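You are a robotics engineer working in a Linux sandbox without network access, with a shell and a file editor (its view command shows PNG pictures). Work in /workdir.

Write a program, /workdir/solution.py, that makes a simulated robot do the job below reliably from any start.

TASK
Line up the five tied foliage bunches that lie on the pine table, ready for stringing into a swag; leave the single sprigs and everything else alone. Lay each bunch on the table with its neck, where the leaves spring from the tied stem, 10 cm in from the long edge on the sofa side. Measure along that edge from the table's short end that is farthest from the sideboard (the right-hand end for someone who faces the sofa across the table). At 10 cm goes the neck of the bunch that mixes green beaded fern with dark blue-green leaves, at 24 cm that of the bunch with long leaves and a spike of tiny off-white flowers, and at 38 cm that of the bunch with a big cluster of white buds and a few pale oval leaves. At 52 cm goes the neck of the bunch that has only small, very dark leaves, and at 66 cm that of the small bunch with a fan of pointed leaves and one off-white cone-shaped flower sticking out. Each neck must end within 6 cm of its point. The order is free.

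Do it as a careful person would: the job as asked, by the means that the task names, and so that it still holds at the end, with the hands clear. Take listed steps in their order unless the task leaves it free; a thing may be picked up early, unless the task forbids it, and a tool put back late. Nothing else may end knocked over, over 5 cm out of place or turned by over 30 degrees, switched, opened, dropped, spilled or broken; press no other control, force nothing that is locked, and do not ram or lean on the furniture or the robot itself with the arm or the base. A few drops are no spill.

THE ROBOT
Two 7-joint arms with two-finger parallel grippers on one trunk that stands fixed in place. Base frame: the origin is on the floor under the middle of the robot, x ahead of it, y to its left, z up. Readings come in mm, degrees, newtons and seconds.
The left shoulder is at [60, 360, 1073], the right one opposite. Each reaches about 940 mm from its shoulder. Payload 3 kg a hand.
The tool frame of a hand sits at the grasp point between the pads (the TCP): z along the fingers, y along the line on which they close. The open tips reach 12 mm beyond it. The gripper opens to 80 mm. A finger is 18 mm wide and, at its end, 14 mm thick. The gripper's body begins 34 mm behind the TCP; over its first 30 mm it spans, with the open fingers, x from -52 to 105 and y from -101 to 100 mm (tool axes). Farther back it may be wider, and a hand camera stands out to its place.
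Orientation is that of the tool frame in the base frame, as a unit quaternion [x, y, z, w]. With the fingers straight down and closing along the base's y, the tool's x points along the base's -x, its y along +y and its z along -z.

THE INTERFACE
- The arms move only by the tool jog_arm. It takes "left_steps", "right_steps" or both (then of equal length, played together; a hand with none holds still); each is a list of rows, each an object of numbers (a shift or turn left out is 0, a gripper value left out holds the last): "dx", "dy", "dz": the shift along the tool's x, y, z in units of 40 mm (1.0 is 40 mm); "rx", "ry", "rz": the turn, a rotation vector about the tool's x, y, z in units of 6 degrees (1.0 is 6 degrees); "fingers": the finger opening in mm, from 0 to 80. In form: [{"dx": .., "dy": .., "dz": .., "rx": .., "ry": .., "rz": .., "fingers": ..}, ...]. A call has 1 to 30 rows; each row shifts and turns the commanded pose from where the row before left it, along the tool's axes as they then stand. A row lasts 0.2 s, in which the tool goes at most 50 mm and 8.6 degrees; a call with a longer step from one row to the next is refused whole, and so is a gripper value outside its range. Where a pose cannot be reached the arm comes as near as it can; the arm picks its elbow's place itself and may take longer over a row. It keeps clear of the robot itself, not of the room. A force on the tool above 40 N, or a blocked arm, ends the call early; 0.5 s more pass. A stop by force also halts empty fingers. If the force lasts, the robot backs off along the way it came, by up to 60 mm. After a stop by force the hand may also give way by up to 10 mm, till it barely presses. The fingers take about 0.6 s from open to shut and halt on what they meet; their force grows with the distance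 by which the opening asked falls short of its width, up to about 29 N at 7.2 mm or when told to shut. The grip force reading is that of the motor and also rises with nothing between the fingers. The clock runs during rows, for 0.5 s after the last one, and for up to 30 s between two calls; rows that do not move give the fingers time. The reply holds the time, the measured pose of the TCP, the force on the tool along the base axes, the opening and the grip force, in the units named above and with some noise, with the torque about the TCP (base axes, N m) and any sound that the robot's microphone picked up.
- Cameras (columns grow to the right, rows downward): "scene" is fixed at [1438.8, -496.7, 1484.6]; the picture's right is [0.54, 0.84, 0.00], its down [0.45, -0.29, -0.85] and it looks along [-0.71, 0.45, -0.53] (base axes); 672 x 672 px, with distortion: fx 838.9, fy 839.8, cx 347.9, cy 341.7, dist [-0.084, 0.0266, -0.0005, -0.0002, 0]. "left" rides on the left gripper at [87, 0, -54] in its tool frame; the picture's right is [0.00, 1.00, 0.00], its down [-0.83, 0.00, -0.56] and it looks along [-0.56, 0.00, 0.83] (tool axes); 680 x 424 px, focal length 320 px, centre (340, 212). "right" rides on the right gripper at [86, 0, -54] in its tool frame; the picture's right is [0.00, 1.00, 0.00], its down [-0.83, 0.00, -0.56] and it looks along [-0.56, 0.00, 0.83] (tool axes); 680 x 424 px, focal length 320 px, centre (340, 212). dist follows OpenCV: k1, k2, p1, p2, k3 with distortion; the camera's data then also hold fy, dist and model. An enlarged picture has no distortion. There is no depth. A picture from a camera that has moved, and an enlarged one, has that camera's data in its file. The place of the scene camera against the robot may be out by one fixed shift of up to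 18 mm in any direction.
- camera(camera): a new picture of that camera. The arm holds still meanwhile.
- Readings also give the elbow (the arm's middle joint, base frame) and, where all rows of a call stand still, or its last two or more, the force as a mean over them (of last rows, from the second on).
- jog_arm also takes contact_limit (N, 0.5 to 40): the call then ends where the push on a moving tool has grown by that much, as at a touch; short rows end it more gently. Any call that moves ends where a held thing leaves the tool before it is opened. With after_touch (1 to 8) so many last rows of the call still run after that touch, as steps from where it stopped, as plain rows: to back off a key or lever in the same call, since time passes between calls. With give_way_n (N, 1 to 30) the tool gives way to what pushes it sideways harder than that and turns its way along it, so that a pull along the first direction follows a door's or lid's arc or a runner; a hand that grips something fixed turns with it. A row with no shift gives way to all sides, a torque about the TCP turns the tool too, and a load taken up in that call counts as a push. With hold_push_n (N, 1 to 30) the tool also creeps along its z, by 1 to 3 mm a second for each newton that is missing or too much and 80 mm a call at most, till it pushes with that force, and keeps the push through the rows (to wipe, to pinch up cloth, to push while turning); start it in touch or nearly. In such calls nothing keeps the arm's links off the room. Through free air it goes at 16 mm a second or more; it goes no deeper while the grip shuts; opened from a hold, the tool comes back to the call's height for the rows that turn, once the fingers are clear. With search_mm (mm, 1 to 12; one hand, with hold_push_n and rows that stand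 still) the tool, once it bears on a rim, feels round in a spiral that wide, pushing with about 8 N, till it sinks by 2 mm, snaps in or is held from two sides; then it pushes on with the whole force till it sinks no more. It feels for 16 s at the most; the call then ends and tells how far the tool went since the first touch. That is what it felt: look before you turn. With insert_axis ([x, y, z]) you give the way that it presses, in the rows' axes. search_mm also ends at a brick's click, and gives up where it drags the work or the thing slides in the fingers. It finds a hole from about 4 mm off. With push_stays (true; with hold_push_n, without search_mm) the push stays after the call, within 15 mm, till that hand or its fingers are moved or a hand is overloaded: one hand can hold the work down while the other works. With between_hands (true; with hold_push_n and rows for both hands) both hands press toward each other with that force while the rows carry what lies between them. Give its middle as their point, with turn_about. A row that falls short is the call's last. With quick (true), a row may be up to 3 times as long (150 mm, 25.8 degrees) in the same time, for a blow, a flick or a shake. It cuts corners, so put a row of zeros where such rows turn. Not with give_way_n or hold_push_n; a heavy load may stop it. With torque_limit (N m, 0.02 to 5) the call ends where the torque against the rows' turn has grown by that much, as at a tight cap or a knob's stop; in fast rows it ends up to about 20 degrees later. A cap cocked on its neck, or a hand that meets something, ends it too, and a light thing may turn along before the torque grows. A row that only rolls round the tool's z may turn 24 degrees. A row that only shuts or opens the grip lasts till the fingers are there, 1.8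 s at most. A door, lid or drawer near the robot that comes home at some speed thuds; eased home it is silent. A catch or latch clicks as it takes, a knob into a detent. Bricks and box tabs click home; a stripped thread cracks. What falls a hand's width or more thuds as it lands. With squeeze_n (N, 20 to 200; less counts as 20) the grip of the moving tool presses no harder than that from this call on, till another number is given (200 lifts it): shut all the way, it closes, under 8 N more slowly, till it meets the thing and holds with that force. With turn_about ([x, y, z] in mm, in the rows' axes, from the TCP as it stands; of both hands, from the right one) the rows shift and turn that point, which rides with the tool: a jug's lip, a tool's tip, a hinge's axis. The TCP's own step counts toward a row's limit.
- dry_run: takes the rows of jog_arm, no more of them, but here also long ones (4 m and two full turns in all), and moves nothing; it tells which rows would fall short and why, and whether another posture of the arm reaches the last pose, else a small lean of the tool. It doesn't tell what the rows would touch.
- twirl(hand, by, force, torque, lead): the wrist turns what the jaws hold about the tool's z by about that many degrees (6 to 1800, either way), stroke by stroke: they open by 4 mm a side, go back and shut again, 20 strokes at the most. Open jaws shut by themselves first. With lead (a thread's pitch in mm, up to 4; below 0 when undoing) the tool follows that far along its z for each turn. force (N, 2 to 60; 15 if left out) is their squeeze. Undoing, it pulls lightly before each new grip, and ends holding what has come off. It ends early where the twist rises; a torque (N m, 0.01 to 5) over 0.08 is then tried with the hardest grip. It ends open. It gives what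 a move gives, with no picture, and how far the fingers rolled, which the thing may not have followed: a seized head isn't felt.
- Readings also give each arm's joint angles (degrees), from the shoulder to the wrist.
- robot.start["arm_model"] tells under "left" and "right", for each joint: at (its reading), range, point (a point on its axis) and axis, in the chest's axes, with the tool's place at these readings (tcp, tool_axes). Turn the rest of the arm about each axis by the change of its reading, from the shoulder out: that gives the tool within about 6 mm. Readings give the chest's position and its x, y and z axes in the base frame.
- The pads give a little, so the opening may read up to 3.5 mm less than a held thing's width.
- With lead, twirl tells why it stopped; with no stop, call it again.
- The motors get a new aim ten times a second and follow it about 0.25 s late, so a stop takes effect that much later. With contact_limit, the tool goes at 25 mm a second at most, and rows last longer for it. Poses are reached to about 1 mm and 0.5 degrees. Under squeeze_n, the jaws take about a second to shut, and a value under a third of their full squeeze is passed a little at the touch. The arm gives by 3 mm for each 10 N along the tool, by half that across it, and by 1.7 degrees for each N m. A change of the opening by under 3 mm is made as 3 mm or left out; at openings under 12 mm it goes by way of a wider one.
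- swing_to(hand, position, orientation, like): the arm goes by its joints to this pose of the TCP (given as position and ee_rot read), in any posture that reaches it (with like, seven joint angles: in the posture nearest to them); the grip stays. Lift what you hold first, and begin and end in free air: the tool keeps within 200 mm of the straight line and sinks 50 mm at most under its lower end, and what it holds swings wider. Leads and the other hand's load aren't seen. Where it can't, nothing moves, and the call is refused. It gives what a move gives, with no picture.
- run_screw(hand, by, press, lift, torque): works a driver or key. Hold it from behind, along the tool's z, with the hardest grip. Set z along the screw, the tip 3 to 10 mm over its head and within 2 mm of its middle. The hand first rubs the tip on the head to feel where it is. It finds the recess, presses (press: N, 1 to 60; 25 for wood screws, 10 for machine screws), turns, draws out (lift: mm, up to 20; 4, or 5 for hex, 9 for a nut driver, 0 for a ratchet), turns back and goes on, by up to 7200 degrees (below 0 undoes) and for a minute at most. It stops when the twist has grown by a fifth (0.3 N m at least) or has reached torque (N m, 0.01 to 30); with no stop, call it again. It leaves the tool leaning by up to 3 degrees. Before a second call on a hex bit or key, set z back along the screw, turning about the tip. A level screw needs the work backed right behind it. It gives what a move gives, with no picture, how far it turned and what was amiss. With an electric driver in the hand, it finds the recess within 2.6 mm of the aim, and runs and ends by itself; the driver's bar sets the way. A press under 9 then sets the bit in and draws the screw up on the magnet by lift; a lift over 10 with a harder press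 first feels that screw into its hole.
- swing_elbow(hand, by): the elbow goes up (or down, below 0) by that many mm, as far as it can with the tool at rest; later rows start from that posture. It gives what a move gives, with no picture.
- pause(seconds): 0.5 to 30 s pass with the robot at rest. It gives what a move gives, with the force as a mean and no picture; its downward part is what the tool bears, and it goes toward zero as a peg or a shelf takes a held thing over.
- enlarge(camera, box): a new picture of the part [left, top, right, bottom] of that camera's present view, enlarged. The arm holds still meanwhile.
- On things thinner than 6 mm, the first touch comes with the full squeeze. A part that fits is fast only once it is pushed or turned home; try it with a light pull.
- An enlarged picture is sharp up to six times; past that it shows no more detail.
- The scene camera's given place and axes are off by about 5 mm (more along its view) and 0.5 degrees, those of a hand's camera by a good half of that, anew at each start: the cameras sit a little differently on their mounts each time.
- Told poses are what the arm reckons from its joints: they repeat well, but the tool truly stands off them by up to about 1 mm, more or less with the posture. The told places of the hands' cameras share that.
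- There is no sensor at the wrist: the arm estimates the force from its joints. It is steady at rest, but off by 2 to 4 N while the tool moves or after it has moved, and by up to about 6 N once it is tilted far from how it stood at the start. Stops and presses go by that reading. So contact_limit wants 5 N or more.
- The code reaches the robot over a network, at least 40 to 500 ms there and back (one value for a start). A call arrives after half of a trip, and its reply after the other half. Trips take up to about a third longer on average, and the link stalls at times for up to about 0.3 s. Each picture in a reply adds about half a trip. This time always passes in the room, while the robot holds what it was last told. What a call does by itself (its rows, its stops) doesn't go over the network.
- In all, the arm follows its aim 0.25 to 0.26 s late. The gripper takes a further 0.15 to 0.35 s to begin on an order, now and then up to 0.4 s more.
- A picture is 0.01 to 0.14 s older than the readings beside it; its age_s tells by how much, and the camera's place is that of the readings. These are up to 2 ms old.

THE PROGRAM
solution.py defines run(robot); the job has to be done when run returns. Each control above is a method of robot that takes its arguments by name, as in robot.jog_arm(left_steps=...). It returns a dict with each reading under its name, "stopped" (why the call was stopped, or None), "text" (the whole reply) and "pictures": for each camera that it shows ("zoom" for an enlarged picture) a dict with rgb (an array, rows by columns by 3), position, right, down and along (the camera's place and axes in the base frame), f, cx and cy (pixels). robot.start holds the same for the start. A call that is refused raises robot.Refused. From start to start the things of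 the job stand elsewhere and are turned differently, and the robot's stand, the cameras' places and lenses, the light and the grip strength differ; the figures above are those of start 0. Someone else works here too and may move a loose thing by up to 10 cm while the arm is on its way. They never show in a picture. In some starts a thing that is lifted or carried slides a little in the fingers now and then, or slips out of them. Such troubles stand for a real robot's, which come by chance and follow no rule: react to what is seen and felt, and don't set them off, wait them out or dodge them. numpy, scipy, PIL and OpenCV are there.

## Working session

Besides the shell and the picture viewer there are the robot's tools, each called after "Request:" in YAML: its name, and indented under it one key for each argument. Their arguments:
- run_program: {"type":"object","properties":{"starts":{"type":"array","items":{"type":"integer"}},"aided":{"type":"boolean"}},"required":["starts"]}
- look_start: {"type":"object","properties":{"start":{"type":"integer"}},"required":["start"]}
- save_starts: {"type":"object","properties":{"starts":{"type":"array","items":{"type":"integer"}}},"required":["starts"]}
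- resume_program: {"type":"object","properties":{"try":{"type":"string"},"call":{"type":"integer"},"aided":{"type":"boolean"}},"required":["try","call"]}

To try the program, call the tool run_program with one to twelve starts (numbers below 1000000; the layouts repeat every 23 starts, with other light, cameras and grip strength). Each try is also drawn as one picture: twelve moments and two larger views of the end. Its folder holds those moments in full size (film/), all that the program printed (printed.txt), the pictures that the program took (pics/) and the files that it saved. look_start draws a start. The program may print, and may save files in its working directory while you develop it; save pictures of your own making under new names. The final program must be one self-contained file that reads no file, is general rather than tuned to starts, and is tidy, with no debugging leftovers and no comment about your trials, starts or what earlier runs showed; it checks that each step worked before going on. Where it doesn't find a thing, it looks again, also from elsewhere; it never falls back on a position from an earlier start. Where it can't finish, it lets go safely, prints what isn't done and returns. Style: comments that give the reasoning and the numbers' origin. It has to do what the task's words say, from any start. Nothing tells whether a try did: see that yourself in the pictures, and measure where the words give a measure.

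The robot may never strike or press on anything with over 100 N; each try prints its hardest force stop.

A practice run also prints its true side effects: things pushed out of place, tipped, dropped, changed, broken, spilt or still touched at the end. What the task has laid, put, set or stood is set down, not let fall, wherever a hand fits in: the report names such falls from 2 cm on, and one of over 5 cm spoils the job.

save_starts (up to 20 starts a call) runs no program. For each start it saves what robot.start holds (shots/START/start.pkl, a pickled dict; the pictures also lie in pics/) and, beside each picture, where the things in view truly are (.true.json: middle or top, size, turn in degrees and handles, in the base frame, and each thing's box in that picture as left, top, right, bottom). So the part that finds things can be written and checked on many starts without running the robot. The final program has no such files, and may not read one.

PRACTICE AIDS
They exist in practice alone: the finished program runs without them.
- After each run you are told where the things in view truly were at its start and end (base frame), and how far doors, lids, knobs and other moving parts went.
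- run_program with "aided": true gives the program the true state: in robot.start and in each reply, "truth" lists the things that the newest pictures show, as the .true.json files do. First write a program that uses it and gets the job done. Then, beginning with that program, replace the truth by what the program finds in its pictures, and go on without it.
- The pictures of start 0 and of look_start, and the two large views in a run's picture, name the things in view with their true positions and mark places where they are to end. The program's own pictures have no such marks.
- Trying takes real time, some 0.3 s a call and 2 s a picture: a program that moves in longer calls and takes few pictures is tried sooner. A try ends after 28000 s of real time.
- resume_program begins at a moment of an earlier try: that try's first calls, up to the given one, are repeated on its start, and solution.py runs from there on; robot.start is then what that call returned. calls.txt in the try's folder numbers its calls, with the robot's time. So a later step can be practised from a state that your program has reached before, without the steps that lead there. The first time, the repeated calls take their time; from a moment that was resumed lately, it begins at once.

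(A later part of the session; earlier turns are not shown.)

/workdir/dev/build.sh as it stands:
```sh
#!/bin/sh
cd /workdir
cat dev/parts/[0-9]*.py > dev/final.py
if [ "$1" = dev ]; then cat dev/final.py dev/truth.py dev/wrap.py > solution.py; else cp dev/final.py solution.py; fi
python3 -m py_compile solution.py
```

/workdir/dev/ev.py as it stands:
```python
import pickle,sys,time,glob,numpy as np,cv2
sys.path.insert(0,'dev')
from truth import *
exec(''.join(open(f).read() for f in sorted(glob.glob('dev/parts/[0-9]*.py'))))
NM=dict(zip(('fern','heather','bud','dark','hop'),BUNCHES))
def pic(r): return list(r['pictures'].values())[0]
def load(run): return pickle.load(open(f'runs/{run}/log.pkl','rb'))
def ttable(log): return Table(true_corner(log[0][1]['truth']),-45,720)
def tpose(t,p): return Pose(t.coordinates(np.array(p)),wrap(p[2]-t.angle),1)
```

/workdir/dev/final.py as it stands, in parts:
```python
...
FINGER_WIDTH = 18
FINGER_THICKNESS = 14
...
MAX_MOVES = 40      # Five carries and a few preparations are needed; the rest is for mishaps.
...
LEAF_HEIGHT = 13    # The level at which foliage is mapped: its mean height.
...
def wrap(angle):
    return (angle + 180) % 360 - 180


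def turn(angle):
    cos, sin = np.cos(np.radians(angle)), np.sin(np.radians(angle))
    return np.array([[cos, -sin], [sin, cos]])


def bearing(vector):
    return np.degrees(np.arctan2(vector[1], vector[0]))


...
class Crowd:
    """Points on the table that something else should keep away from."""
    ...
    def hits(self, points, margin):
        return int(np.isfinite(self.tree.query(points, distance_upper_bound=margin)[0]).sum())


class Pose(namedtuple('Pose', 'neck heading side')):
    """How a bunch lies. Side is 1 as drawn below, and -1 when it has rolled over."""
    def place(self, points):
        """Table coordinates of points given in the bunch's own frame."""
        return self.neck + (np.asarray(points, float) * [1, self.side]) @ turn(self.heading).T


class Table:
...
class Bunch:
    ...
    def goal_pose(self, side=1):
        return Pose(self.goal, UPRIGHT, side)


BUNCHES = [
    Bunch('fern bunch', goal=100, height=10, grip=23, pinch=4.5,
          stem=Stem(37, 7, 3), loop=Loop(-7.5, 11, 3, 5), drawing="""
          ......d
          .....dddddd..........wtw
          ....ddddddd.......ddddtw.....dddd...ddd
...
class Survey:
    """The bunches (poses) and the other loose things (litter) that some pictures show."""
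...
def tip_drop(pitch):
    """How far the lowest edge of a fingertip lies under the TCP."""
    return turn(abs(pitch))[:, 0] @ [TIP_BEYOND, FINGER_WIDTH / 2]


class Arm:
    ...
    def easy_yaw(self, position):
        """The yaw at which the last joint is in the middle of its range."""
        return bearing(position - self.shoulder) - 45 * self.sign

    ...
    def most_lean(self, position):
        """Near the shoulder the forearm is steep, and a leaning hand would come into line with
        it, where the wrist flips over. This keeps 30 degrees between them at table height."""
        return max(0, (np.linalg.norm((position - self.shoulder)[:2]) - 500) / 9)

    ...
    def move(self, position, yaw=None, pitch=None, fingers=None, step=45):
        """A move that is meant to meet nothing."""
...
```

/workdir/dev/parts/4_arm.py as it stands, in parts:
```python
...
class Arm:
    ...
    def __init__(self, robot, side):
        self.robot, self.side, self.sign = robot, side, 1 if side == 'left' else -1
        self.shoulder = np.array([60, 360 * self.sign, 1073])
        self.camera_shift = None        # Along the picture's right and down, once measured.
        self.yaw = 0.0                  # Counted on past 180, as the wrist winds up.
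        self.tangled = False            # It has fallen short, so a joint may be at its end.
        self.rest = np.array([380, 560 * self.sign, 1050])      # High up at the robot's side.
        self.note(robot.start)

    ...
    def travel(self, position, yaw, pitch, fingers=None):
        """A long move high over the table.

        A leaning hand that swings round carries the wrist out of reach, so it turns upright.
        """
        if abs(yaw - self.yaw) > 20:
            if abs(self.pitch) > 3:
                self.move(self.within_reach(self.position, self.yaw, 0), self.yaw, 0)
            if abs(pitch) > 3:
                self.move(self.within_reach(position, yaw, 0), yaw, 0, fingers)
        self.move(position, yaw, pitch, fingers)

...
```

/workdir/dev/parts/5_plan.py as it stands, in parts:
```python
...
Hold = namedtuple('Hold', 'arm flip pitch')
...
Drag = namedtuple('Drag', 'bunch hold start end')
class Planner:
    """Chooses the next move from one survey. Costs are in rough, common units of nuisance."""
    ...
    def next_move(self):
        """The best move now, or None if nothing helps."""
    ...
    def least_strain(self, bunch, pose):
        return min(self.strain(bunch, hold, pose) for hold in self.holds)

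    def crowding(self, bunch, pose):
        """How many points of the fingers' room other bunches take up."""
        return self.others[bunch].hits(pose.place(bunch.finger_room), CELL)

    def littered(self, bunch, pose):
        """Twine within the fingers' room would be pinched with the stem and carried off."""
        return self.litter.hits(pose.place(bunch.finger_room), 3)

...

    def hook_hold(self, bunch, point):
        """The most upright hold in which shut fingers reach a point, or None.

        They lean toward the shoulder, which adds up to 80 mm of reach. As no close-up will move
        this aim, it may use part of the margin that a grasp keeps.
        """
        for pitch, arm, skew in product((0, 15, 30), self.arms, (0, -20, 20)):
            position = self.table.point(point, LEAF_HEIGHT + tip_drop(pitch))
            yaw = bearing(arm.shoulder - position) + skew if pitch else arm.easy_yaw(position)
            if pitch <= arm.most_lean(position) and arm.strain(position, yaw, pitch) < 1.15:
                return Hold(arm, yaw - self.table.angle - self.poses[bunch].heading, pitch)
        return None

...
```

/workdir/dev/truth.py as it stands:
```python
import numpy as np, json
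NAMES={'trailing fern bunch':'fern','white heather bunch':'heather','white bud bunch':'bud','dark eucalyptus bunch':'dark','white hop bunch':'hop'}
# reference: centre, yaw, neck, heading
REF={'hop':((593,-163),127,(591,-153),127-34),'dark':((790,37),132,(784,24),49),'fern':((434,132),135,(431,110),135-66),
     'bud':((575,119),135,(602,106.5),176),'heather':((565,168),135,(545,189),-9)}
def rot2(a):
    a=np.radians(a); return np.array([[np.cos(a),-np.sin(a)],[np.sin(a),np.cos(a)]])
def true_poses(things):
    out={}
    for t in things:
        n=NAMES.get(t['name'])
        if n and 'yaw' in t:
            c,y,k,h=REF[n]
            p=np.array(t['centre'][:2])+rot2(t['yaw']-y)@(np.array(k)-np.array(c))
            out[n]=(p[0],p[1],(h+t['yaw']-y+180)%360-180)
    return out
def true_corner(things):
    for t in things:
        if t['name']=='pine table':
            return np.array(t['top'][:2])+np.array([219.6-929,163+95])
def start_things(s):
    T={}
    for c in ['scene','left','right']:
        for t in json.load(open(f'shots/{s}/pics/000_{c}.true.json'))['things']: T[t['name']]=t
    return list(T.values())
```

```bash
cd /workdir && cp dev/parts/5_plan.py dev/plan_old.py && python3 - <<'EOF'
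s=open('dev/parts/5_plan.py').read()
i=s.index('    def hook_hold(self, bunch, point):')
s=s[:i]+'''    def hook_holds(self, bunch, point):
        """The holds in which shut fingers reach a point, the most upright first.

        They lean toward the shoulder, which adds up to 80 mm of reach.
        """
        for pitch, arm, skew in product((0, 15, 30), self.arms, (0, -20, 20)):
            position = self.table.point(point)
            yaw = bearing(arm.shoulder - position) + skew if pitch else arm.easy_yaw(position)
            hold = Hold(arm, yaw - self.table.angle - self.poses[bunch].heading, pitch)
            if self.hook_reaches(bunch, hold, point):
                yield hold

    def hook_reaches(self, bunch, hold, point):
        """As no close-up will move this aim, it may use part of the margin that a grasp keeps."""
        position = self.table.point(point, LEAF_HEIGHT + tip_drop(hold.pitch))
        yaw = self.table.angle + self.poses[bunch].heading + hold.flip
        return (hold.pitch <= hold.arm.most_lean(position)
                and hold.arm.strain(position, yaw, hold.pitch) < 1.15)

    def drags(self, bunch):
        """Shut fingers come down behind the leaves and draw the bunch to a better place."""
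        earlier = [move.start for move in self.history if isinstance(move, Drag)]
        if len(earlier) >= MAX_MOVES // 3:      # Keep most of the moves for carrying.
            return
        leaves = self.poses[bunch].place(bunch.leaves)
        middle = leaves.mean(axis=0)
        for direction, aside in product(range(0, 360, 15), range(-60, 61, 10)):
            axes = turn(direction)
            depths, offsets = ((leaves - middle) @ axes).T
            lane = depths[np.abs(offsets - aside) < FINGER_THICKNESS]
            if len(lane) < 40:      # Under 35 mm of leaves ahead would slip past the fingers.
                continue
            # Land behind the leaves or, if that is too far, on the slope of their last third.
            for depth in np.arange(lane.min() - FINGER_THICKNESS, np.percentile(lane, 33), 4):
                start = middle + axes @ [depth, aside]
                holds = list(self.hook_holds(bunch, start))
                if holds:
                    break
            else:
                continue
            # Where a drag has left the bunch lying, the next one should begin elsewhere.
            doubt = max(0, depth - lane.min()) / 5 + 3 * Crowd(*earlier).hits([start], 12)
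            touch = middle + axes @ [max(depth, lane.min() - FINGER_WIDTH / 2), aside]
            for length in (45, 70, 95):
                end = start + length * axes[:, 0]
                hold = next((hold for hold in holds if self.hook_reaches(bunch, hold, end)), None)
                if hold is not None:
                    # The leaves may catch on either edge of the fingers.
                    outcome = np.mean([self.drag_cost(bunch, touch + edge, end + edge)
                                       for edge in (8 * axes[:, 1], -8 * axes[:, 1])])
                    bumps = self.others[bunch].hits(np.linspace(start, end, 4), 20)
                    yield doubt + length / 50 + outcome + 5 * bumps, Drag(bunch, hold, start, end)

    def drag_cost(self, bunch, start, end):
        """How badly a bunch would lie, and what it would disturb, if that point of it is moved."""
        pose, middle, way = self.poses[bunch], bunch.leaves.mean(axis=0), []
        step = (end - start) / 5
        for point in start + np.outer(range(5), step):
            # Pushed off its middle, a bunch turns as well; it rests some 45 mm round that middle.
            lever = point - pose.place(middle)
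            swing = np.degrees(np.linalg.det([lever, step]) / (45 ** 2 + lever @ lever))
            pose = Pose(point + step + turn(swing) @ (pose.neck - point),
                        pose.heading + swing, pose.side)
            way.append(pose.place(bunch.body))
        if pose.place(middle).min() < 60 or pose.neck.min() < 30:       # Too near an edge.
            return np.inf
        strain = self.least_strain(bunch, pose)
        return (5 * strain + 20 * max(0, strain - 0.7)
                + self.crowding(bunch, pose) / 3 + self.littered(bunch, pose)
                + self.litter.hits(np.vstack(way), 8) / 5
                + self.others[bunch].hits(way[-1], 10) / 5)
'''
open('dev/parts/5_plan.py','w').write(s)
EOF
cat > dev/t15.py <<'EOF'
"""drags on paper with a noisy contact simulation"""
import sys
exec(open('dev/ev.py').read())
if sys.argv[1]=='old': exec(open('dev/plan_old.py').read())
from multiprocessing import Pool
class R: pass
tw=np.vstack([np.linspace(a,b,20) for a,b in (((323,13),(388,55)),((388,55),(398,138)),((398,138),(352,171)),((536,268),(586,293)))])
D=BUNCHES[3]
def sim(p,m,rg):
    mid=D.leaves.mean(0)+rg.normal(0,5,2); c=rg.uniform(35,52); L=np.linalg.norm(m.end-m.start); d=(m.end-m.start)/L; n=np.array([-d[1],d[0]])
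    pts=D.leaves if getattr(m,'level',9)>3 else D.body
    f=m.start.copy(); dist=lambda: np.linalg.norm(p.place(pts)-f,axis=1)
    deep=(dist()<9).sum()>7; eff=rg.uniform(0,1) if deep else 1; tws=0
    for i in range(int(L/2)):
        f=f+2*d; q=dist()
        while not deep and q.min()<11 or deep and rg.random()<eff and q.min()<11:
            P=p.place(pts); k=q<16; cpt=P[q.argmin()]; nr=(P[q<25]-f).mean(0); nr/=np.linalg.norm(nr)
            a=wrap(bearing(d)-bearing(nr)); v=d if deep or abs(a)<40 else turn(np.sign(a)*40)@nr
            st=v*(2 if deep else 1); lv=cpt-p.place(mid); sw=np.degrees((lv[0]*st[1]-lv[1]*st[0])/(c*c+lv@lv))
            p=Pose(cpt+st+turn(sw)@(p.neck-cpt),p.heading+sw,1); q=dist()
            if deep or rg.random()<.3: break
        tws=max(tws,Crowd(p.place(D.body)).hits(tw[60:],4))
    return p,tws
def one(a):
    s,seed=a; rg=np.random.default_rng(seed)
    r=R(); r.start=pickle.load(open(f'shots/{s}/start.pkl','rb')); th=start_things(s); t=Table(true_corner(th),-45,720)
    arms=[Arm(r,'left'),Arm(r,'right')]; p=tpose(t,true_poses(th)['dark']); hist=[]; o=[]; tws=0; t0=time.time()
    if len(sys.argv)>3: p=p._replace(neck=p.neck+turn(rg.uniform(0,360))[:,0]*rg.uniform(30,100))
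    for i in range(14):
        sv=R(); sv.litter=tw; sv.poses={b:b.goal_pose() for b in BUNCHES}; sv.poses[D]=Pose(p.neck+rg.normal(0,4,2),p.heading+rg.normal(0,1.5),1)
        pl=Planner(t,sv,arms,arms[0],hist,set()); m=pl.next_move()
        if type(m) is not Drag: break
        hist.append(m); o.append('%s(%d,%d)%d'%(m.hold.arm.side[0],*((m.start-p.neck)@turn(p.heading)),wrap(bearing(m.end-m.start)-p.heading)))
        p,k=sim(p,m,rg); tws=max(tws,k)
    return (len(hist) if m else 99),tws,o,(time.time()-t0)/(i+1)
N=int(sys.argv[2])
with Pool(4) as P:
    for s in (8,11,13,19,22):
        res=P.map(one,[(s,k) for k in range(N)])
        print(s,[x[0] for x in res],'twine',[x[1] for x in res],*res[0][2][:4],'%.1fs'%res[0][3],flush=True)
EOF
nproc; export OMP_NUM_THREADS=1; echo old; timeout 280 python3 dev/t15.py old 8; echo new; timeout 280 python3 dev/t15.py new 8
```

```text
2
old
8 [2, 2, 3, 2, 1, 3, 3, 4] twine [0, 0, 0, 0, 0, 0, 0, 0] l(-10,15)2 l(6,-22)40 3.3s
11 [1, 1, 1, 2, 1, 1, 2, 2] twine [11, 11, 11, 0, 3, 6, 3, 14] l(82,-36)110 2.7s
13 [1, 2, 1, 1, 1, 1, 2, 1] twine [0, 0, 0, 0, 0, 0, 0, 0] l(60,-49)79 2.1s
19 [2, 2, 4, 3, 2, 2, 2, 3] twine [0, 0, 4, 4, 0, 0, 0, 3] l(72,-24)96 l(56,-45)67 2.5s
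22 [1, 2, 1, 2, 1, 1, 2, 1] twine [0, 0, 0, 0, 0, 0, 0, 0] l(-5,-22)30 2.2s
new
8 [2, 1, 2, 2, 1, 2, 2, 3] twine [0, 0, 0, 0, 0, 0, 0, 0] l(7,5)47 l(15,-25)63 6.3s
11 [2, 1, 2, 2, 2, 2, 2, 2] twine [0, 0, 0, 0, 0, 0, 0, 3] r(6,1)50 l(67,-39)126 6.1s
13 [1, 1, 1, 1, 1, 1, 1, 1] twine [0, 0, 0, 0, 0, 0, 0, 1] l(31,-32)94 3.1s
19 [2, 1, 3, 2, 2, 1, 2, 3] twine [0, 0, 0, 0, 3, 0, 0, 0] l(51,-16)96 l(49,-43)139 5.5s
22 [1, 1, 1, 1, 1, 1, 1, 1] twine [0, 0, 0, 0, 0, 0, 0, 0] l(10,-30)75 3.0s
```

```bash
cd /workdir && cat dev/parts/3_vision.py | sed -n 60,200p
```

```text
        return None
    # The outline on a level plane, f below the camera: one unit is about one pixel.
    rays = (np.outer(outline[:, 0] + 0.5 - picture['cx'], picture['right'])
            + np.outer(outline[:, 1] + 0.5 - picture['cy'], picture['down'])
            + picture['f'] * picture['along'])
    flat = rays[:, :2] * (picture['f'] / -rays[:, 2:])

    def edges(angle):
        """How well two square edges at this angle fit the outline, and where they meet."""
        uv = flat @ turn(angle)
        on_edge = np.exp(-(uv - np.percentile(uv, 6, axis=0)) ** 2 / 4) + 1e-9
        return on_edge.sum(axis=0), np.average(uv, axis=0, weights=on_edge)

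    angle = max(np.arange(-180, 180, 0.1), key=lambda a: edges(a)[0].prod())
    support, corner = edges(angle)
    if support.min() < 40:      # Each edge should show over a hand's width at least.
        return None
    return np.append(turn(angle) @ corner / picture['f'], -1), angle


def triangulate_table(sightings):
    """The table from two sightings of its corner, or None if they don't agree."""
    (eye_a, ray_a, angle_a), (eye_b, ray_b, angle_b) = sightings
    depths = np.linalg.lstsq(np.column_stack([ray_a, -ray_b]), eye_b - eye_a, rcond=None)[0]
    ends = np.array([eye_a + depths[0] * ray_a, eye_b + depths[1] * ray_b])
    if np.linalg.norm(ends[0] - ends[1]) > 8 or abs(wrap(angle_a - angle_b)) > 2:
        return None
    corner = ends.mean(axis=0)
    return Table(corner[:2], angle_a + wrap(angle_b - angle_a) / 2, corner[2])


def fingertip_pixel(picture):
    """Where the middle between the two fingertips' front edges shows over bare pine."""
    left, top, right, bottom = 220, 265, 460, 350
    code = cv2.blur(colour_code(picture['rgb']), (3, 3))[top:bottom, left:right]
    grey = (code[..., 1] + code[..., 2] > 0.3).astype(np.uint8)     # Fingers have about 0.6.
    grey = cv2.morphologyEx(grey, cv2.MORPH_OPEN, np.ones((9, 9)))
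    tips = []
    middle = grey.shape[1] // 2
    for start, half in ((0, grey[:, :middle]), (middle, grey[:, middle:])):
        edge = np.argmax(half.sum(axis=1) > 25)     # A fingertip is about 45 px wide.
        cols = np.nonzero(half[edge + 3:edge + 15])[1]
        if edge == 0 or not 30 < len(cols) / 12 < 65:
            return None
        tips.append((left + start + cols.mean() + 0.5, top + edge))
    return np.mean(tips, axis=0)


class Evidence:
    """Layers of scores on a grid over the table, against which patterns are fitted."""

    def __init__(self, layers, low, step):
        self.layers, self.low, self.step = np.array(layers, np.float32), np.array(low), step

    def cells(self, points):
        cols, rows = np.moveaxis(np.rint((points - self.low) / self.step).astype(int), -1, 0)
        return rows.clip(0, self.layers.shape[1] - 1), cols.clip(0, self.layers.shape[2] - 1)

    def rate(self, pattern, necks, heading, side):
        """The pattern's score for each of the necks."""
        rows, cols = self.cells(necks[:, None] + Pose(0, heading, side).place(pattern.points))
        return self.layers[pattern.layers, rows, cols] @ pattern.weights

    def refine(self, pattern, pose, shift, turns, doubt=0.0):
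        """The best score and pose within a shift of the given pose and with one of the turns.

        The square of the shift, times doubt, is taken off the score.
        """
        necks = pose.neck + patch((-shift, -shift), (shift, shift), self.step)
        scores = np.array([self.rate(pattern, necks, pose.heading + t, pose.side) for t in turns])
        scores = scores - doubt * ((necks - pose.neck) ** 2).sum(axis=1)
        t, n = np.unravel_index(scores.argmax(), scores.shape)
        return scores[t, n], Pose(necks[n], wrap(pose.heading + turns[t]), pose.side)


class Survey:
    """The bunches (poses) and the other loose things (litter) that some pictures show."""

    LOW, HIGH = (-60, -60), (900, 660)      # All of the table that an arm can reach.
    FINE = 1.25                             # About one pixel; twine still shows at that.
    FRINGE = 14                             # Round a drawing: loops, bent leaves, parallax.
    FOUND = 0.22                            # Of 1: low, since others may cover half a bunch.

    def __init__(self, table, pictures, known_litter):
        """Where pictures overlap, the later one counts."""
        self.uv = grid(self.LOW, self.HIGH, self.FINE)
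        self.code = np.zeros(self.uv.shape[:2] + (3,), np.float32)
        self.seen = np.zeros(self.uv.shape[:2], bool)
        for picture in pictures:
            code, shown = rectify(picture, table.point(self.uv, LEAF_HEIGHT))
            self.code[shown] = code[shown]
            self.seen |= shown
        # Beyond the edges the grey rug would pass for white flowers.
        self.seen &= (self.uv > 15).all(axis=-1)
        self.poses = self.find_bunches()
        self.litter = self.find_litter(known_litter)

    def leaf_evidence(self):
        """A layer for each leaf colour: 1 on that colour, -1 on pine; and one for pine."""
        code = blur(self.code, 0.7)
        leafy = np.clip((code[..., 1] - 0.1) / 0.12, 0, 1)      # Pine stays under 0.1.
        misfit = np.array([(((code - colour) / COLOUR_SPREAD) ** 2).sum(axis=-1)
                           for colour in LEAF_COLOURS.values()])
        share = np.exp((misfit.min(axis=0) - misfit) / 4)
        layers = [*(leafy * share / share.sum(axis=0) - (1 - leafy)), 1 - 2 * leafy]
        return Evidence([blur(layer * self.seen, 1.5)[::2, ::2] for layer in layers],
                        self.LOW, 2 * self.FINE)

    def rough_poses(self, evidence, bunch):
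        """The most promising poses from a search in steps of 10 mm and 10 degrees."""
        points, layers, weights = (part[::5] for part in bunch.foliage)
        middle = bunch.leaves.mean(axis=0)
        leafy = blur(evidence.layers[-1] < 0, 6)[::4, ::4] > 0.25
        spots = self.uv[::8, ::8][leafy]
        found = []
        for heading, side in product(range(-180, 180, 10), (1, -1)) if len(spots) else ():
            necks = spots - Pose(0, heading, side).place(middle)
            scores = evidence.rate(Pattern(points, layers, weights), necks, heading, side)
            found += [(scores[n], Pose(necks[n], heading, side)) for n in scores.argsort()[-2:]]
        distinct = []
        for _, pose in sorted(found, key=lambda item: -item[0]):
            if not any(pose.side == other.side and abs(wrap(pose.heading - other.heading)) < 25
                       and np.linalg.norm(pose.neck - other.neck) < 40 for other in distinct):
                distinct.append(pose)
        return distinct[:8]

    def find_bunches(self):
        """Fit all five. Whichever explains the most foliage takes it away from the others."""
        evidence = self.leaf_evidence()
        options = []
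        for bunch in BUNCHES:
            for pose in self.rough_poses(evidence, bunch):
                pose = evidence.refine(bunch.foliage, pose, 12.5, range(-9, 10, 3))[1]
                options.append((bunch, evidence.refine(bunch.foliage, pose, 5, range(-2, 3))[1]))
        poses = {}
        while options:
            scores = [evidence.rate(bunch.foliage, pose.neck[None], *pose[1:])[0]
                      for bunch, pose in options]
            # A bunch seldom rolls over, so that reading has to be clearly the better one.
            best = np.argmax([score * len(bunch.leaves) * (1 if pose.side > 0 else 0.9)
                              for score, (bunch, pose) in zip(scores, options)])
```

```bash
cd /workdir && cat > dev/t16.py <<'EOF'
exec(open('dev/ev.py').read())
log,meta=pickle.load(open(sys.argv[1]+'/log2.pkl','rb')); lit=np.empty((0,2)); out=[]; L=[]
for m in meta:
    if m[0]!='survey': continue
    _,a,b,sh,tv,T=m; t=Table(tv['corner'],tv['angle'],tv['top']); pics=[]
    for _,r in log[a:b]:
        p=dict(pic(r))
        if sh is not None: p['position']=p['position']+sh@np.array([p['right'],p['down']])
        pics.append(p)
    sv=Survey(t,pics,lit); lit=sv.litter; L.append(lit)
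    im=np.full((520,800,3),255,np.uint8)
    for bb,p in sv.poses.items():
        for x in p.place(bb.body): cv2.circle(im,(int(x[0]),519-int(x[1])),2,(0,160,0),-1)
    for x in lit: cv2.circle(im,(int(x[0]),519-int(x[1])),1,(0,0,255),-1)
    out.append(cv2.resize(im,None,fx=.55,fy=.55,interpolation=cv2.INTER_AREA)); print(len(lit),end=' ')
pickle.dump(L,open('dev/litter.pkl','wb'))
while len(out)%3: out.append(0*out[0])
cv2.imwrite('dev/v.png',np.vstack([np.hstack(out[i:i+3]) for i in range(0,len(out),3)][:3]))
EOF
python3 dev/t16.py runs/031_start1023
```

```text
97 92 92 91 93 94 89 100 
```

View /workdir/dev/v.png

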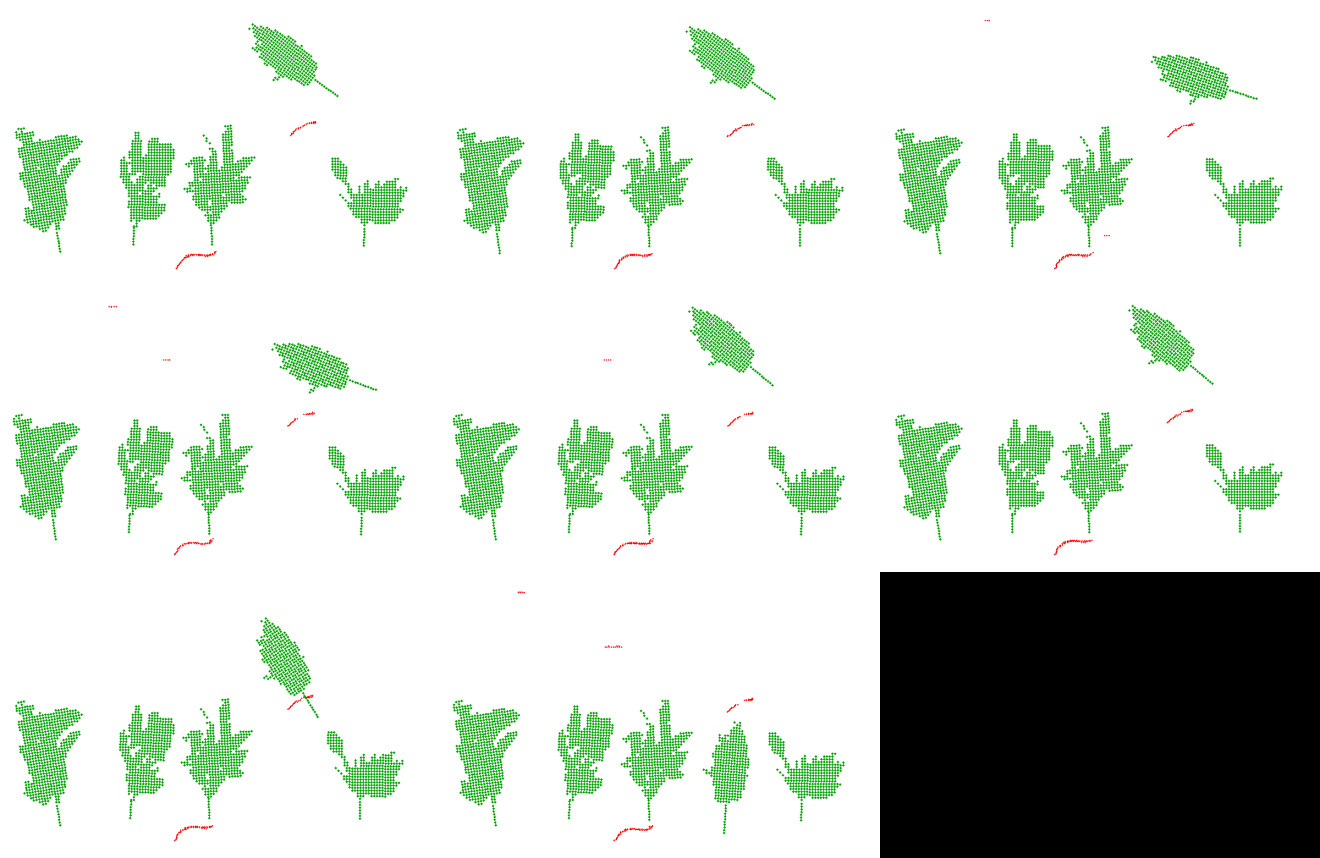

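```bash
cd /workdir && python3 - <<'EOF'
s=open('dev/t15.py').read()
s=s.replace("D=BUNCHES[3]\n","D=BUNCHES[3]\nlit=pickle.load(open('dev/litter.pkl','rb'))[0]+[8,-5]\n")
s=s.replace("sv.litter=tw;","sv.litter=lit;").replace("hits(tw[60:],4)","hits(lit[lit[:,1]>200],4)").replace("Pool(4)","Pool(2)")
open('dev/t15.py','w').write(s)
EOF
export OMP_NUM_THREADS=1; echo old; timeout 280 python3 dev/t15.py old 8; echo new; timeout 280 python3 dev/t15.py new 8
```

```text
old
8 [2, 2, 3, 2, 1, 3, 3, 4] twine [0, 0, 0, 0, 0, 0, 0, 0] l(-10,15)2 l(6,-22)40 1.6s
11 [1, 2, 1, 2, 1, 2, 2, 2] twine [19, 11, 16, 9, 20, 0, 8, 23] l(82,-36)110 0.7s
13 [1, 2, 1, 1, 1, 1, 2, 1] twine [0, 0, 0, 0, 0, 0, 0, 0] l(60,-49)79 1.1s
19 [2, 2, 4, 3, 2, 2, 2, 3] twine [0, 0, 6, 6, 0, 0, 0, 6] l(72,-24)96 l(56,-45)67 1.4s
22 [1, 2, 1, 2, 1, 1, 2, 1] twine [0, 0, 0, 0, 0, 0, 0, 0] l(-5,-22)30 1.2s
new
8 [2, 1, 2, 2, 1, 2, 2, 3] twine [0, 0, 0, 0, 0, 0, 0, 0] l(7,5)47 l(15,-25)63 2.8s
11 [2, 1, 2, 2, 2, 2, 2, 2] twine [0, 0, 0, 0, 0, 0, 0, 1] r(6,1)50 l(39,-29)81 2.0s
13 [1, 1, 1, 1, 1, 1, 1, 1] twine [1, 0, 0, 0, 0, 0, 4, 0] l(42,-40)94 2.2s
19 [2, 1, 3, 2, 2, 1, 2, 3] twine [0, 0, 0, 0, 5, 0, 0, 0] l(51,-16)96 l(49,-43)139 2.0s
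22 [1, 1, 1, 1, 1, 1, 1, 1] twine [0, 0, 0, 0, 0, 0, 0, 0] l(10,-30)75 1.1s
```

```bash
cd /workdir && python3 - <<'EOF'
import glob,re,json
for f in sorted(glob.glob('runs/0[23]*/jog.txt')):
    L=open(f).read().split('\n'); prev={}; o=[]
    for l in L:
        m=re.match(r'(\d+) (\w+) (\w) (\[.*?\]) y(-?\d+) p(-?\d+) w\S+ J(\[.*?\])',l)
        if not m: continue
        n,k,sd,pos,y,p,J=m.groups(); pos=json.loads(pos); J=json.loads(J)
        if sd in prev and abs(abs(prev[sd][1])-560)<15 and abs(abs(pos[1])-560)>100: o.append('%s y%s J%s'%(sd,y,J[:3]))
        prev[sd]=pos
    print(f[5:-8],*o[:5],sep=' | ')
EOF
```

```text
020_start27 | r y53 J[11, 42, -3]
020_start28 | r y53 J[9, 42, 0] | l y-47 J[21, 22, -18] | r y50 J[32, 59, -14]
020_start30 | r y50 J[8, 36, -3] | l y-51 J[33, 18, -24] | r y-3 J[42, 23, -21]
020_start33 | r y53 J[9, 43, -1] | l y-44 J[20, 26, -20] | r y86 J[49, 53, -7]
020_start34 | r y54 J[11, 32, -2] | l y-47 J[30, 14, -26]
020_start35 | r y52 J[9, 43, -2]
023_start31 | r y56 J[13, 36, -2] | l y-44 J[22, 17, -21]
023_start34 | r y54 J[11, 32, -2] | l y-47 J[30, 14, -26] | r y97 J[37, 55, -24]
023_start35 | r y52 J[9, 43, -1]
023_start45 | r y55 J[12, 37, -1] | l y-44 J[21, 18, -20]
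026_start231 | r y55 J[10, 39, 0] | l y-47 J[21, 22, -18] | r y86 J[40, 57, -12]
027_start50 | r y50 J[6, 47, -1]
027_start51 | r y55 J[10, 37, 1]
027_start52 | r y51 J[10, 46, -4]
027_start55 | r y55 J[12, 37, -1]
028_start60 | r y52 J[9, 31, -1] | l y-52 J[31, 18, -22]
028_start61 | r y52 J[7, 32, 1] | l y-66 J[29, 43, -8]
028_start62 | r y56 J[9, 37, 2]
029_start55 | r y55 J[12, 37, -1] | r y45 J[27, 23, 5] | l y-47 J[22, 21, -19]
029_start60 | r y52 J[9, 31, -2] | l y-66 J[32, 43, -12] | r y48 J[28, 58, -16]
029_start61 | r y52 J[7, 32, 1] | l y-52 J[26, 17, -18]
031_start1023 | r y60 J[42, 28, -27] | l y-173 J[152, -59, -118] | l y45 J[28, 15, 8] | r y76 J[39, 62, -32]
```

```bash
cd /workdir && python3 - <<'EOF'
s=open('dev/parts/4_arm.py').read()
old='''        A leaning hand that swings round carries the wrist out of reach, so it turns upright.
        """
'''
new='''        A leaning hand that swings round carries the wrist out of reach, so it turns upright.
        On the way in from the side, two shoulder joints come into line, and a hand that turned
        there would spin them to their ends. So it comes round to the front first.
        """
        if np.linalg.norm(self.rest - self.position) < 20:
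            self.move(self.front, 0, 0)
'''
assert old in s
s=s.replace(old,new)
old='''# High up at the robot's side.
'''
s=s.replace(old,old+"        self.front = np.array([630, 250 * self.sign, 980])\n")
open('dev/parts/4_arm.py','w').write(s)
EOF
sh dev/build.sh dev
```

```text
(no output)
```

Request:
resume_program:
  try: "030_start1023"
  call: 127
  aided: true

```text
start 1023: the program ran to its end; ended at 323 s after 68 calls; force stops 0; side effects: none; picture: runs/032_start1023/film.png
truly, at the start (base frame, mm): white hop bunch middle [533.0, -194.0, 725.0], turned 135.0 degrees; pine table top [894.0, -130.0, 720.0], turned 135.0 degrees; dark eucalyptus bunch middle [847.0, -6.0, 734.0], turned -177.0 degrees; white bud bunch middle [539.0, 84.0, 729.0], turned 135.0 degrees; trailing fern bunch middle [398.0, 97.0, 724.0], turned 135.0 degrees; white heather bunch middle [530.0, 133.0, 727.0], turned 135.0 degrees; willow leaf spray of the white hop bunch middle [542.0, -136.0, 730.0], turned to -0.0 degrees (shut 0.0, open 30.0); main spray of the white hop bunch middle [547.0, -140.0, 724.0], turned to 0.4 degrees (shut 0.0, open 30.0); white hop spray of the white hop bunch middle [484.0, -118.0, 732.0], turned to -1.0 degrees (shut 0.0, open 30.0); sage leaf spray of the white bud bunch middle [504.0, 116.0, 736.0], turned to 0.4 degrees (shut 0.0, open 30.0); leaf rosette of the white heather bunch middle [543.0, 124.0, 730.0], turned to -0.8 degrees (shut 0.0, open 30.0); white bud spray of the white bud bunch middle [493.0, 67.0, 738.0], turned to -4.8 degrees (shut 0.0, open 30.0); short piece of twine middle [512.0, -73.0, 721.0]; main spray of the white bud bunch middle [447.0, 100.0, 731.0], turned to 3.7 degrees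 (shut 0.0, open 30.0); main spray of the trailing fern bunch middle [458.0, 175.0, 724.0], turned to 1.3 degrees (shut 0.0, open 30.0); bead fern spray of the trailing fern bunch middle [439.0, 165.0, 728.0], turned to -0.4 degrees (shut 0.0, open 30.0)
truly, at the end (base frame, mm): white hop bunch middle [723.0, -287.0, 725.0], turned 81.0 degrees; pine table top [894.0, -130.0, 720.0], turned 135.0 degrees; dark eucalyptus bunch middle [636.0, -166.0, 734.0], turned 125.0 degrees; white bud bunch middle [558.0, -64.0, 727.0], turned 8.0 degrees; trailing fern bunch middle [338.0, 139.0, 724.0], turned 120.0 degrees; white heather bunch middle [460.0, 23.0, 727.0], turned -172.0 degrees; white bud spray of the white bud bunch middle [574.0, -18.0, 740.0], turned to -4.6 degrees (shut 0.0, open 30.0); sage leaf spray of the white bud bunch middle [606.0, -56.0, 733.0], turned to -0.6 degrees (shut 0.0, open 30.0); main spray of the white bud bunch middle [627.0, 0.0, 731.0], turned to 1.4 degrees (shut 0.0, open 30.0); short piece of twine middle [512.0, -77.0, 721.0]; main spray of the white heather bunch middle [546.0, 67.0, 729.0], turned to -0.3 degrees (shut 0.0, open 30.0); leaf rosette of the white heather bunch middle [475.0, 29.0, 730.0], turned to -1.3 degrees (shut 0.0, open 30.0); willow leaf spray of the white heather bunch middle [513.0, 90.0, 728.0], turned to -0.2 degrees (shut 0.0, open 30.0); dark eucalyptus spray of the dark eucalyptus bunch middle [674.0, -141.0, 736.0], turned to -2.0 degrees (shut 0.0, open 30.0); main spray of the dark eucalyptus bunch middle [699.0, -120.0, 729.0], turned to -0.0 degrees (shut 0.0, open 30.0); twine offcut middle [781.0, -67.0, 721.0]
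truly, parts that move: willow leaf spray of the white hop bunch turns from 0 (shut) to 30 (open) degrees: -0 at the start, -0.3 to -0 on the way, -0.3 at the end; main spray of the white hop bunch turns from 0 (shut) to 30 (open) degrees: 0.4 at the start, 0.1 to 0.4 on the way, 0.1 at the end; white hop spray of the white hop bunch turns from 0 (shut) to 30 (open) degrees: -1 at the start, -1.2 to -1 on the way, -1.2 at the end; sage leaf spray of the white bud bunch turns from 0 (shut) to 30 (open) degrees: 0.4 at the start, -0.6 to 0.4 on the way, -0.6 at the end; leaf rosette of the white heather bunch turns from 0 (shut) to 30 (open) degrees: -0.8 at the start, -1.3 to -0.8 on the way, -1.3 at the end; white bud spray of the white bud bunch turns from 0 (shut) to 30 (open) degrees: -4.8 at the start, -4.8 to -4.6 on the way, -4.6 at the end; main spray of the white bud bunch turns from 0 (shut) to 30 (open) degrees: 3.7 at the start, 1.4 to 3.7 on the way, 1.4 at the end; main spray of the trailing fern bunch turns from 0 (shut) to 30 (open) degrees: 1.3 at the start, 1.3 to 1.5 on the way, 1.5 at the end
   cal right [ 0.6 -3.8] 717.1 720.2 [189. 115.] -44.9
Drag: dark leaf bunch, right arm
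   at [ 5. -3.] dir 51 L94 aside50 p30 from [567. 368.] 144 h17.5 left1 
   -> shift [53. 52.] swing -25
Carry: dark leaf bunch, right arm
   fit 0.88 (-6.1 5.8 -2) (-1.1 -1.4 3) f0 p0 h1.1 w5.5
Done: the neck of the fern bunch is 5 mm from its point
Done: the neck of the flower spike bunch is 2 mm from its point
Done: the neck of the white bud bunch is 4 mm from its point
Done: the neck of the dark leaf bunch is 0 mm from its point
Done: the neck of the cone flower bunch is 3 mm from its point
```

```bash
cd /workdir && export OMP_NUM_THREADS=1; echo old; timeout 250 python3 dev/t15.py old 12 x; echo new; timeout 320 python3 dev/t15.py new 12 x
```

```text
old
8 [1, 1, 99, 99, 99, 1, 1, 1, 2, 99, 99, 99] twine [0, 0, 0, 0, 0, 19, 0, 0, 0, 0, 0, 0] l(29,-47)47 0.6s
11 [1, 1, 99, 99, 3, 1, 1, 1, 3, 2, 3, 99] twine [0, 0, 0, 0, 0, 16, 0, 6, 0, 0, 0, 0] l(29,-51)50 1.0s
13 [1, 0, 2, 99, 2, 2, 1, 0, 1, 2, 2, 99] twine [0, 0, 0, 0, 0, 23, 0, 0, 0, 9, 10, 0] l(46,-50)64 0.5s
19 [1, 1, 99, 99, 99, 1, 1, 0, 3, 3, 4, 99] twine [0, 0, 0, 0, 0, 6, 0, 0, 0, 0, 5, 0] l(61,-53)82 1.0s
22 [0, 0, 99, 99, 99, 1, 0, 0, 0, 1, 99, 99] twine [0, 0, 0, 0, 0, 0, 0, 0, 0, 0, 0, 0] 0.1s
new
8 [1, 1, 99, 99, 99, 1, 1, 1, 2, 99, 99, 99] twine [4, 0, 0, 0, 0, 19, 0, 0, 0, 0, 0, 0] l(65,-56)122 2.4s
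11 [1, 1, 4, 99, 99, 1, 1, 1, 3, 1, 3, 99] twine [0, 0, 0, 0, 0, 16, 0, 6, 0, 8, 2, 0] r(10,-43)50 1.9s
13 [1, 0, 2, 99, 1, 1, 1, 0, 1, 1, 1, 99] twine [0, 0, 0, 0, 7, 23, 0, 0, 0, 8, 0, 0] r(-5,-29)49 2.3s
19 [1, 1, 99, 99, 99, 1, 2, 0, 3, 1, 99, 99] twine [0, 0, 0, 0, 0, 6, 0, 0, 0, 0, 0, 0] l(100,-51)157 1.2s
22 [0, 0, 1, 99, 99, 1, 0, 0, 0, 1, 1, 99] twine [0, 0, 0, 0, 0, 0, 0, 0, 0, 0, 0, 0] 0.1s
```

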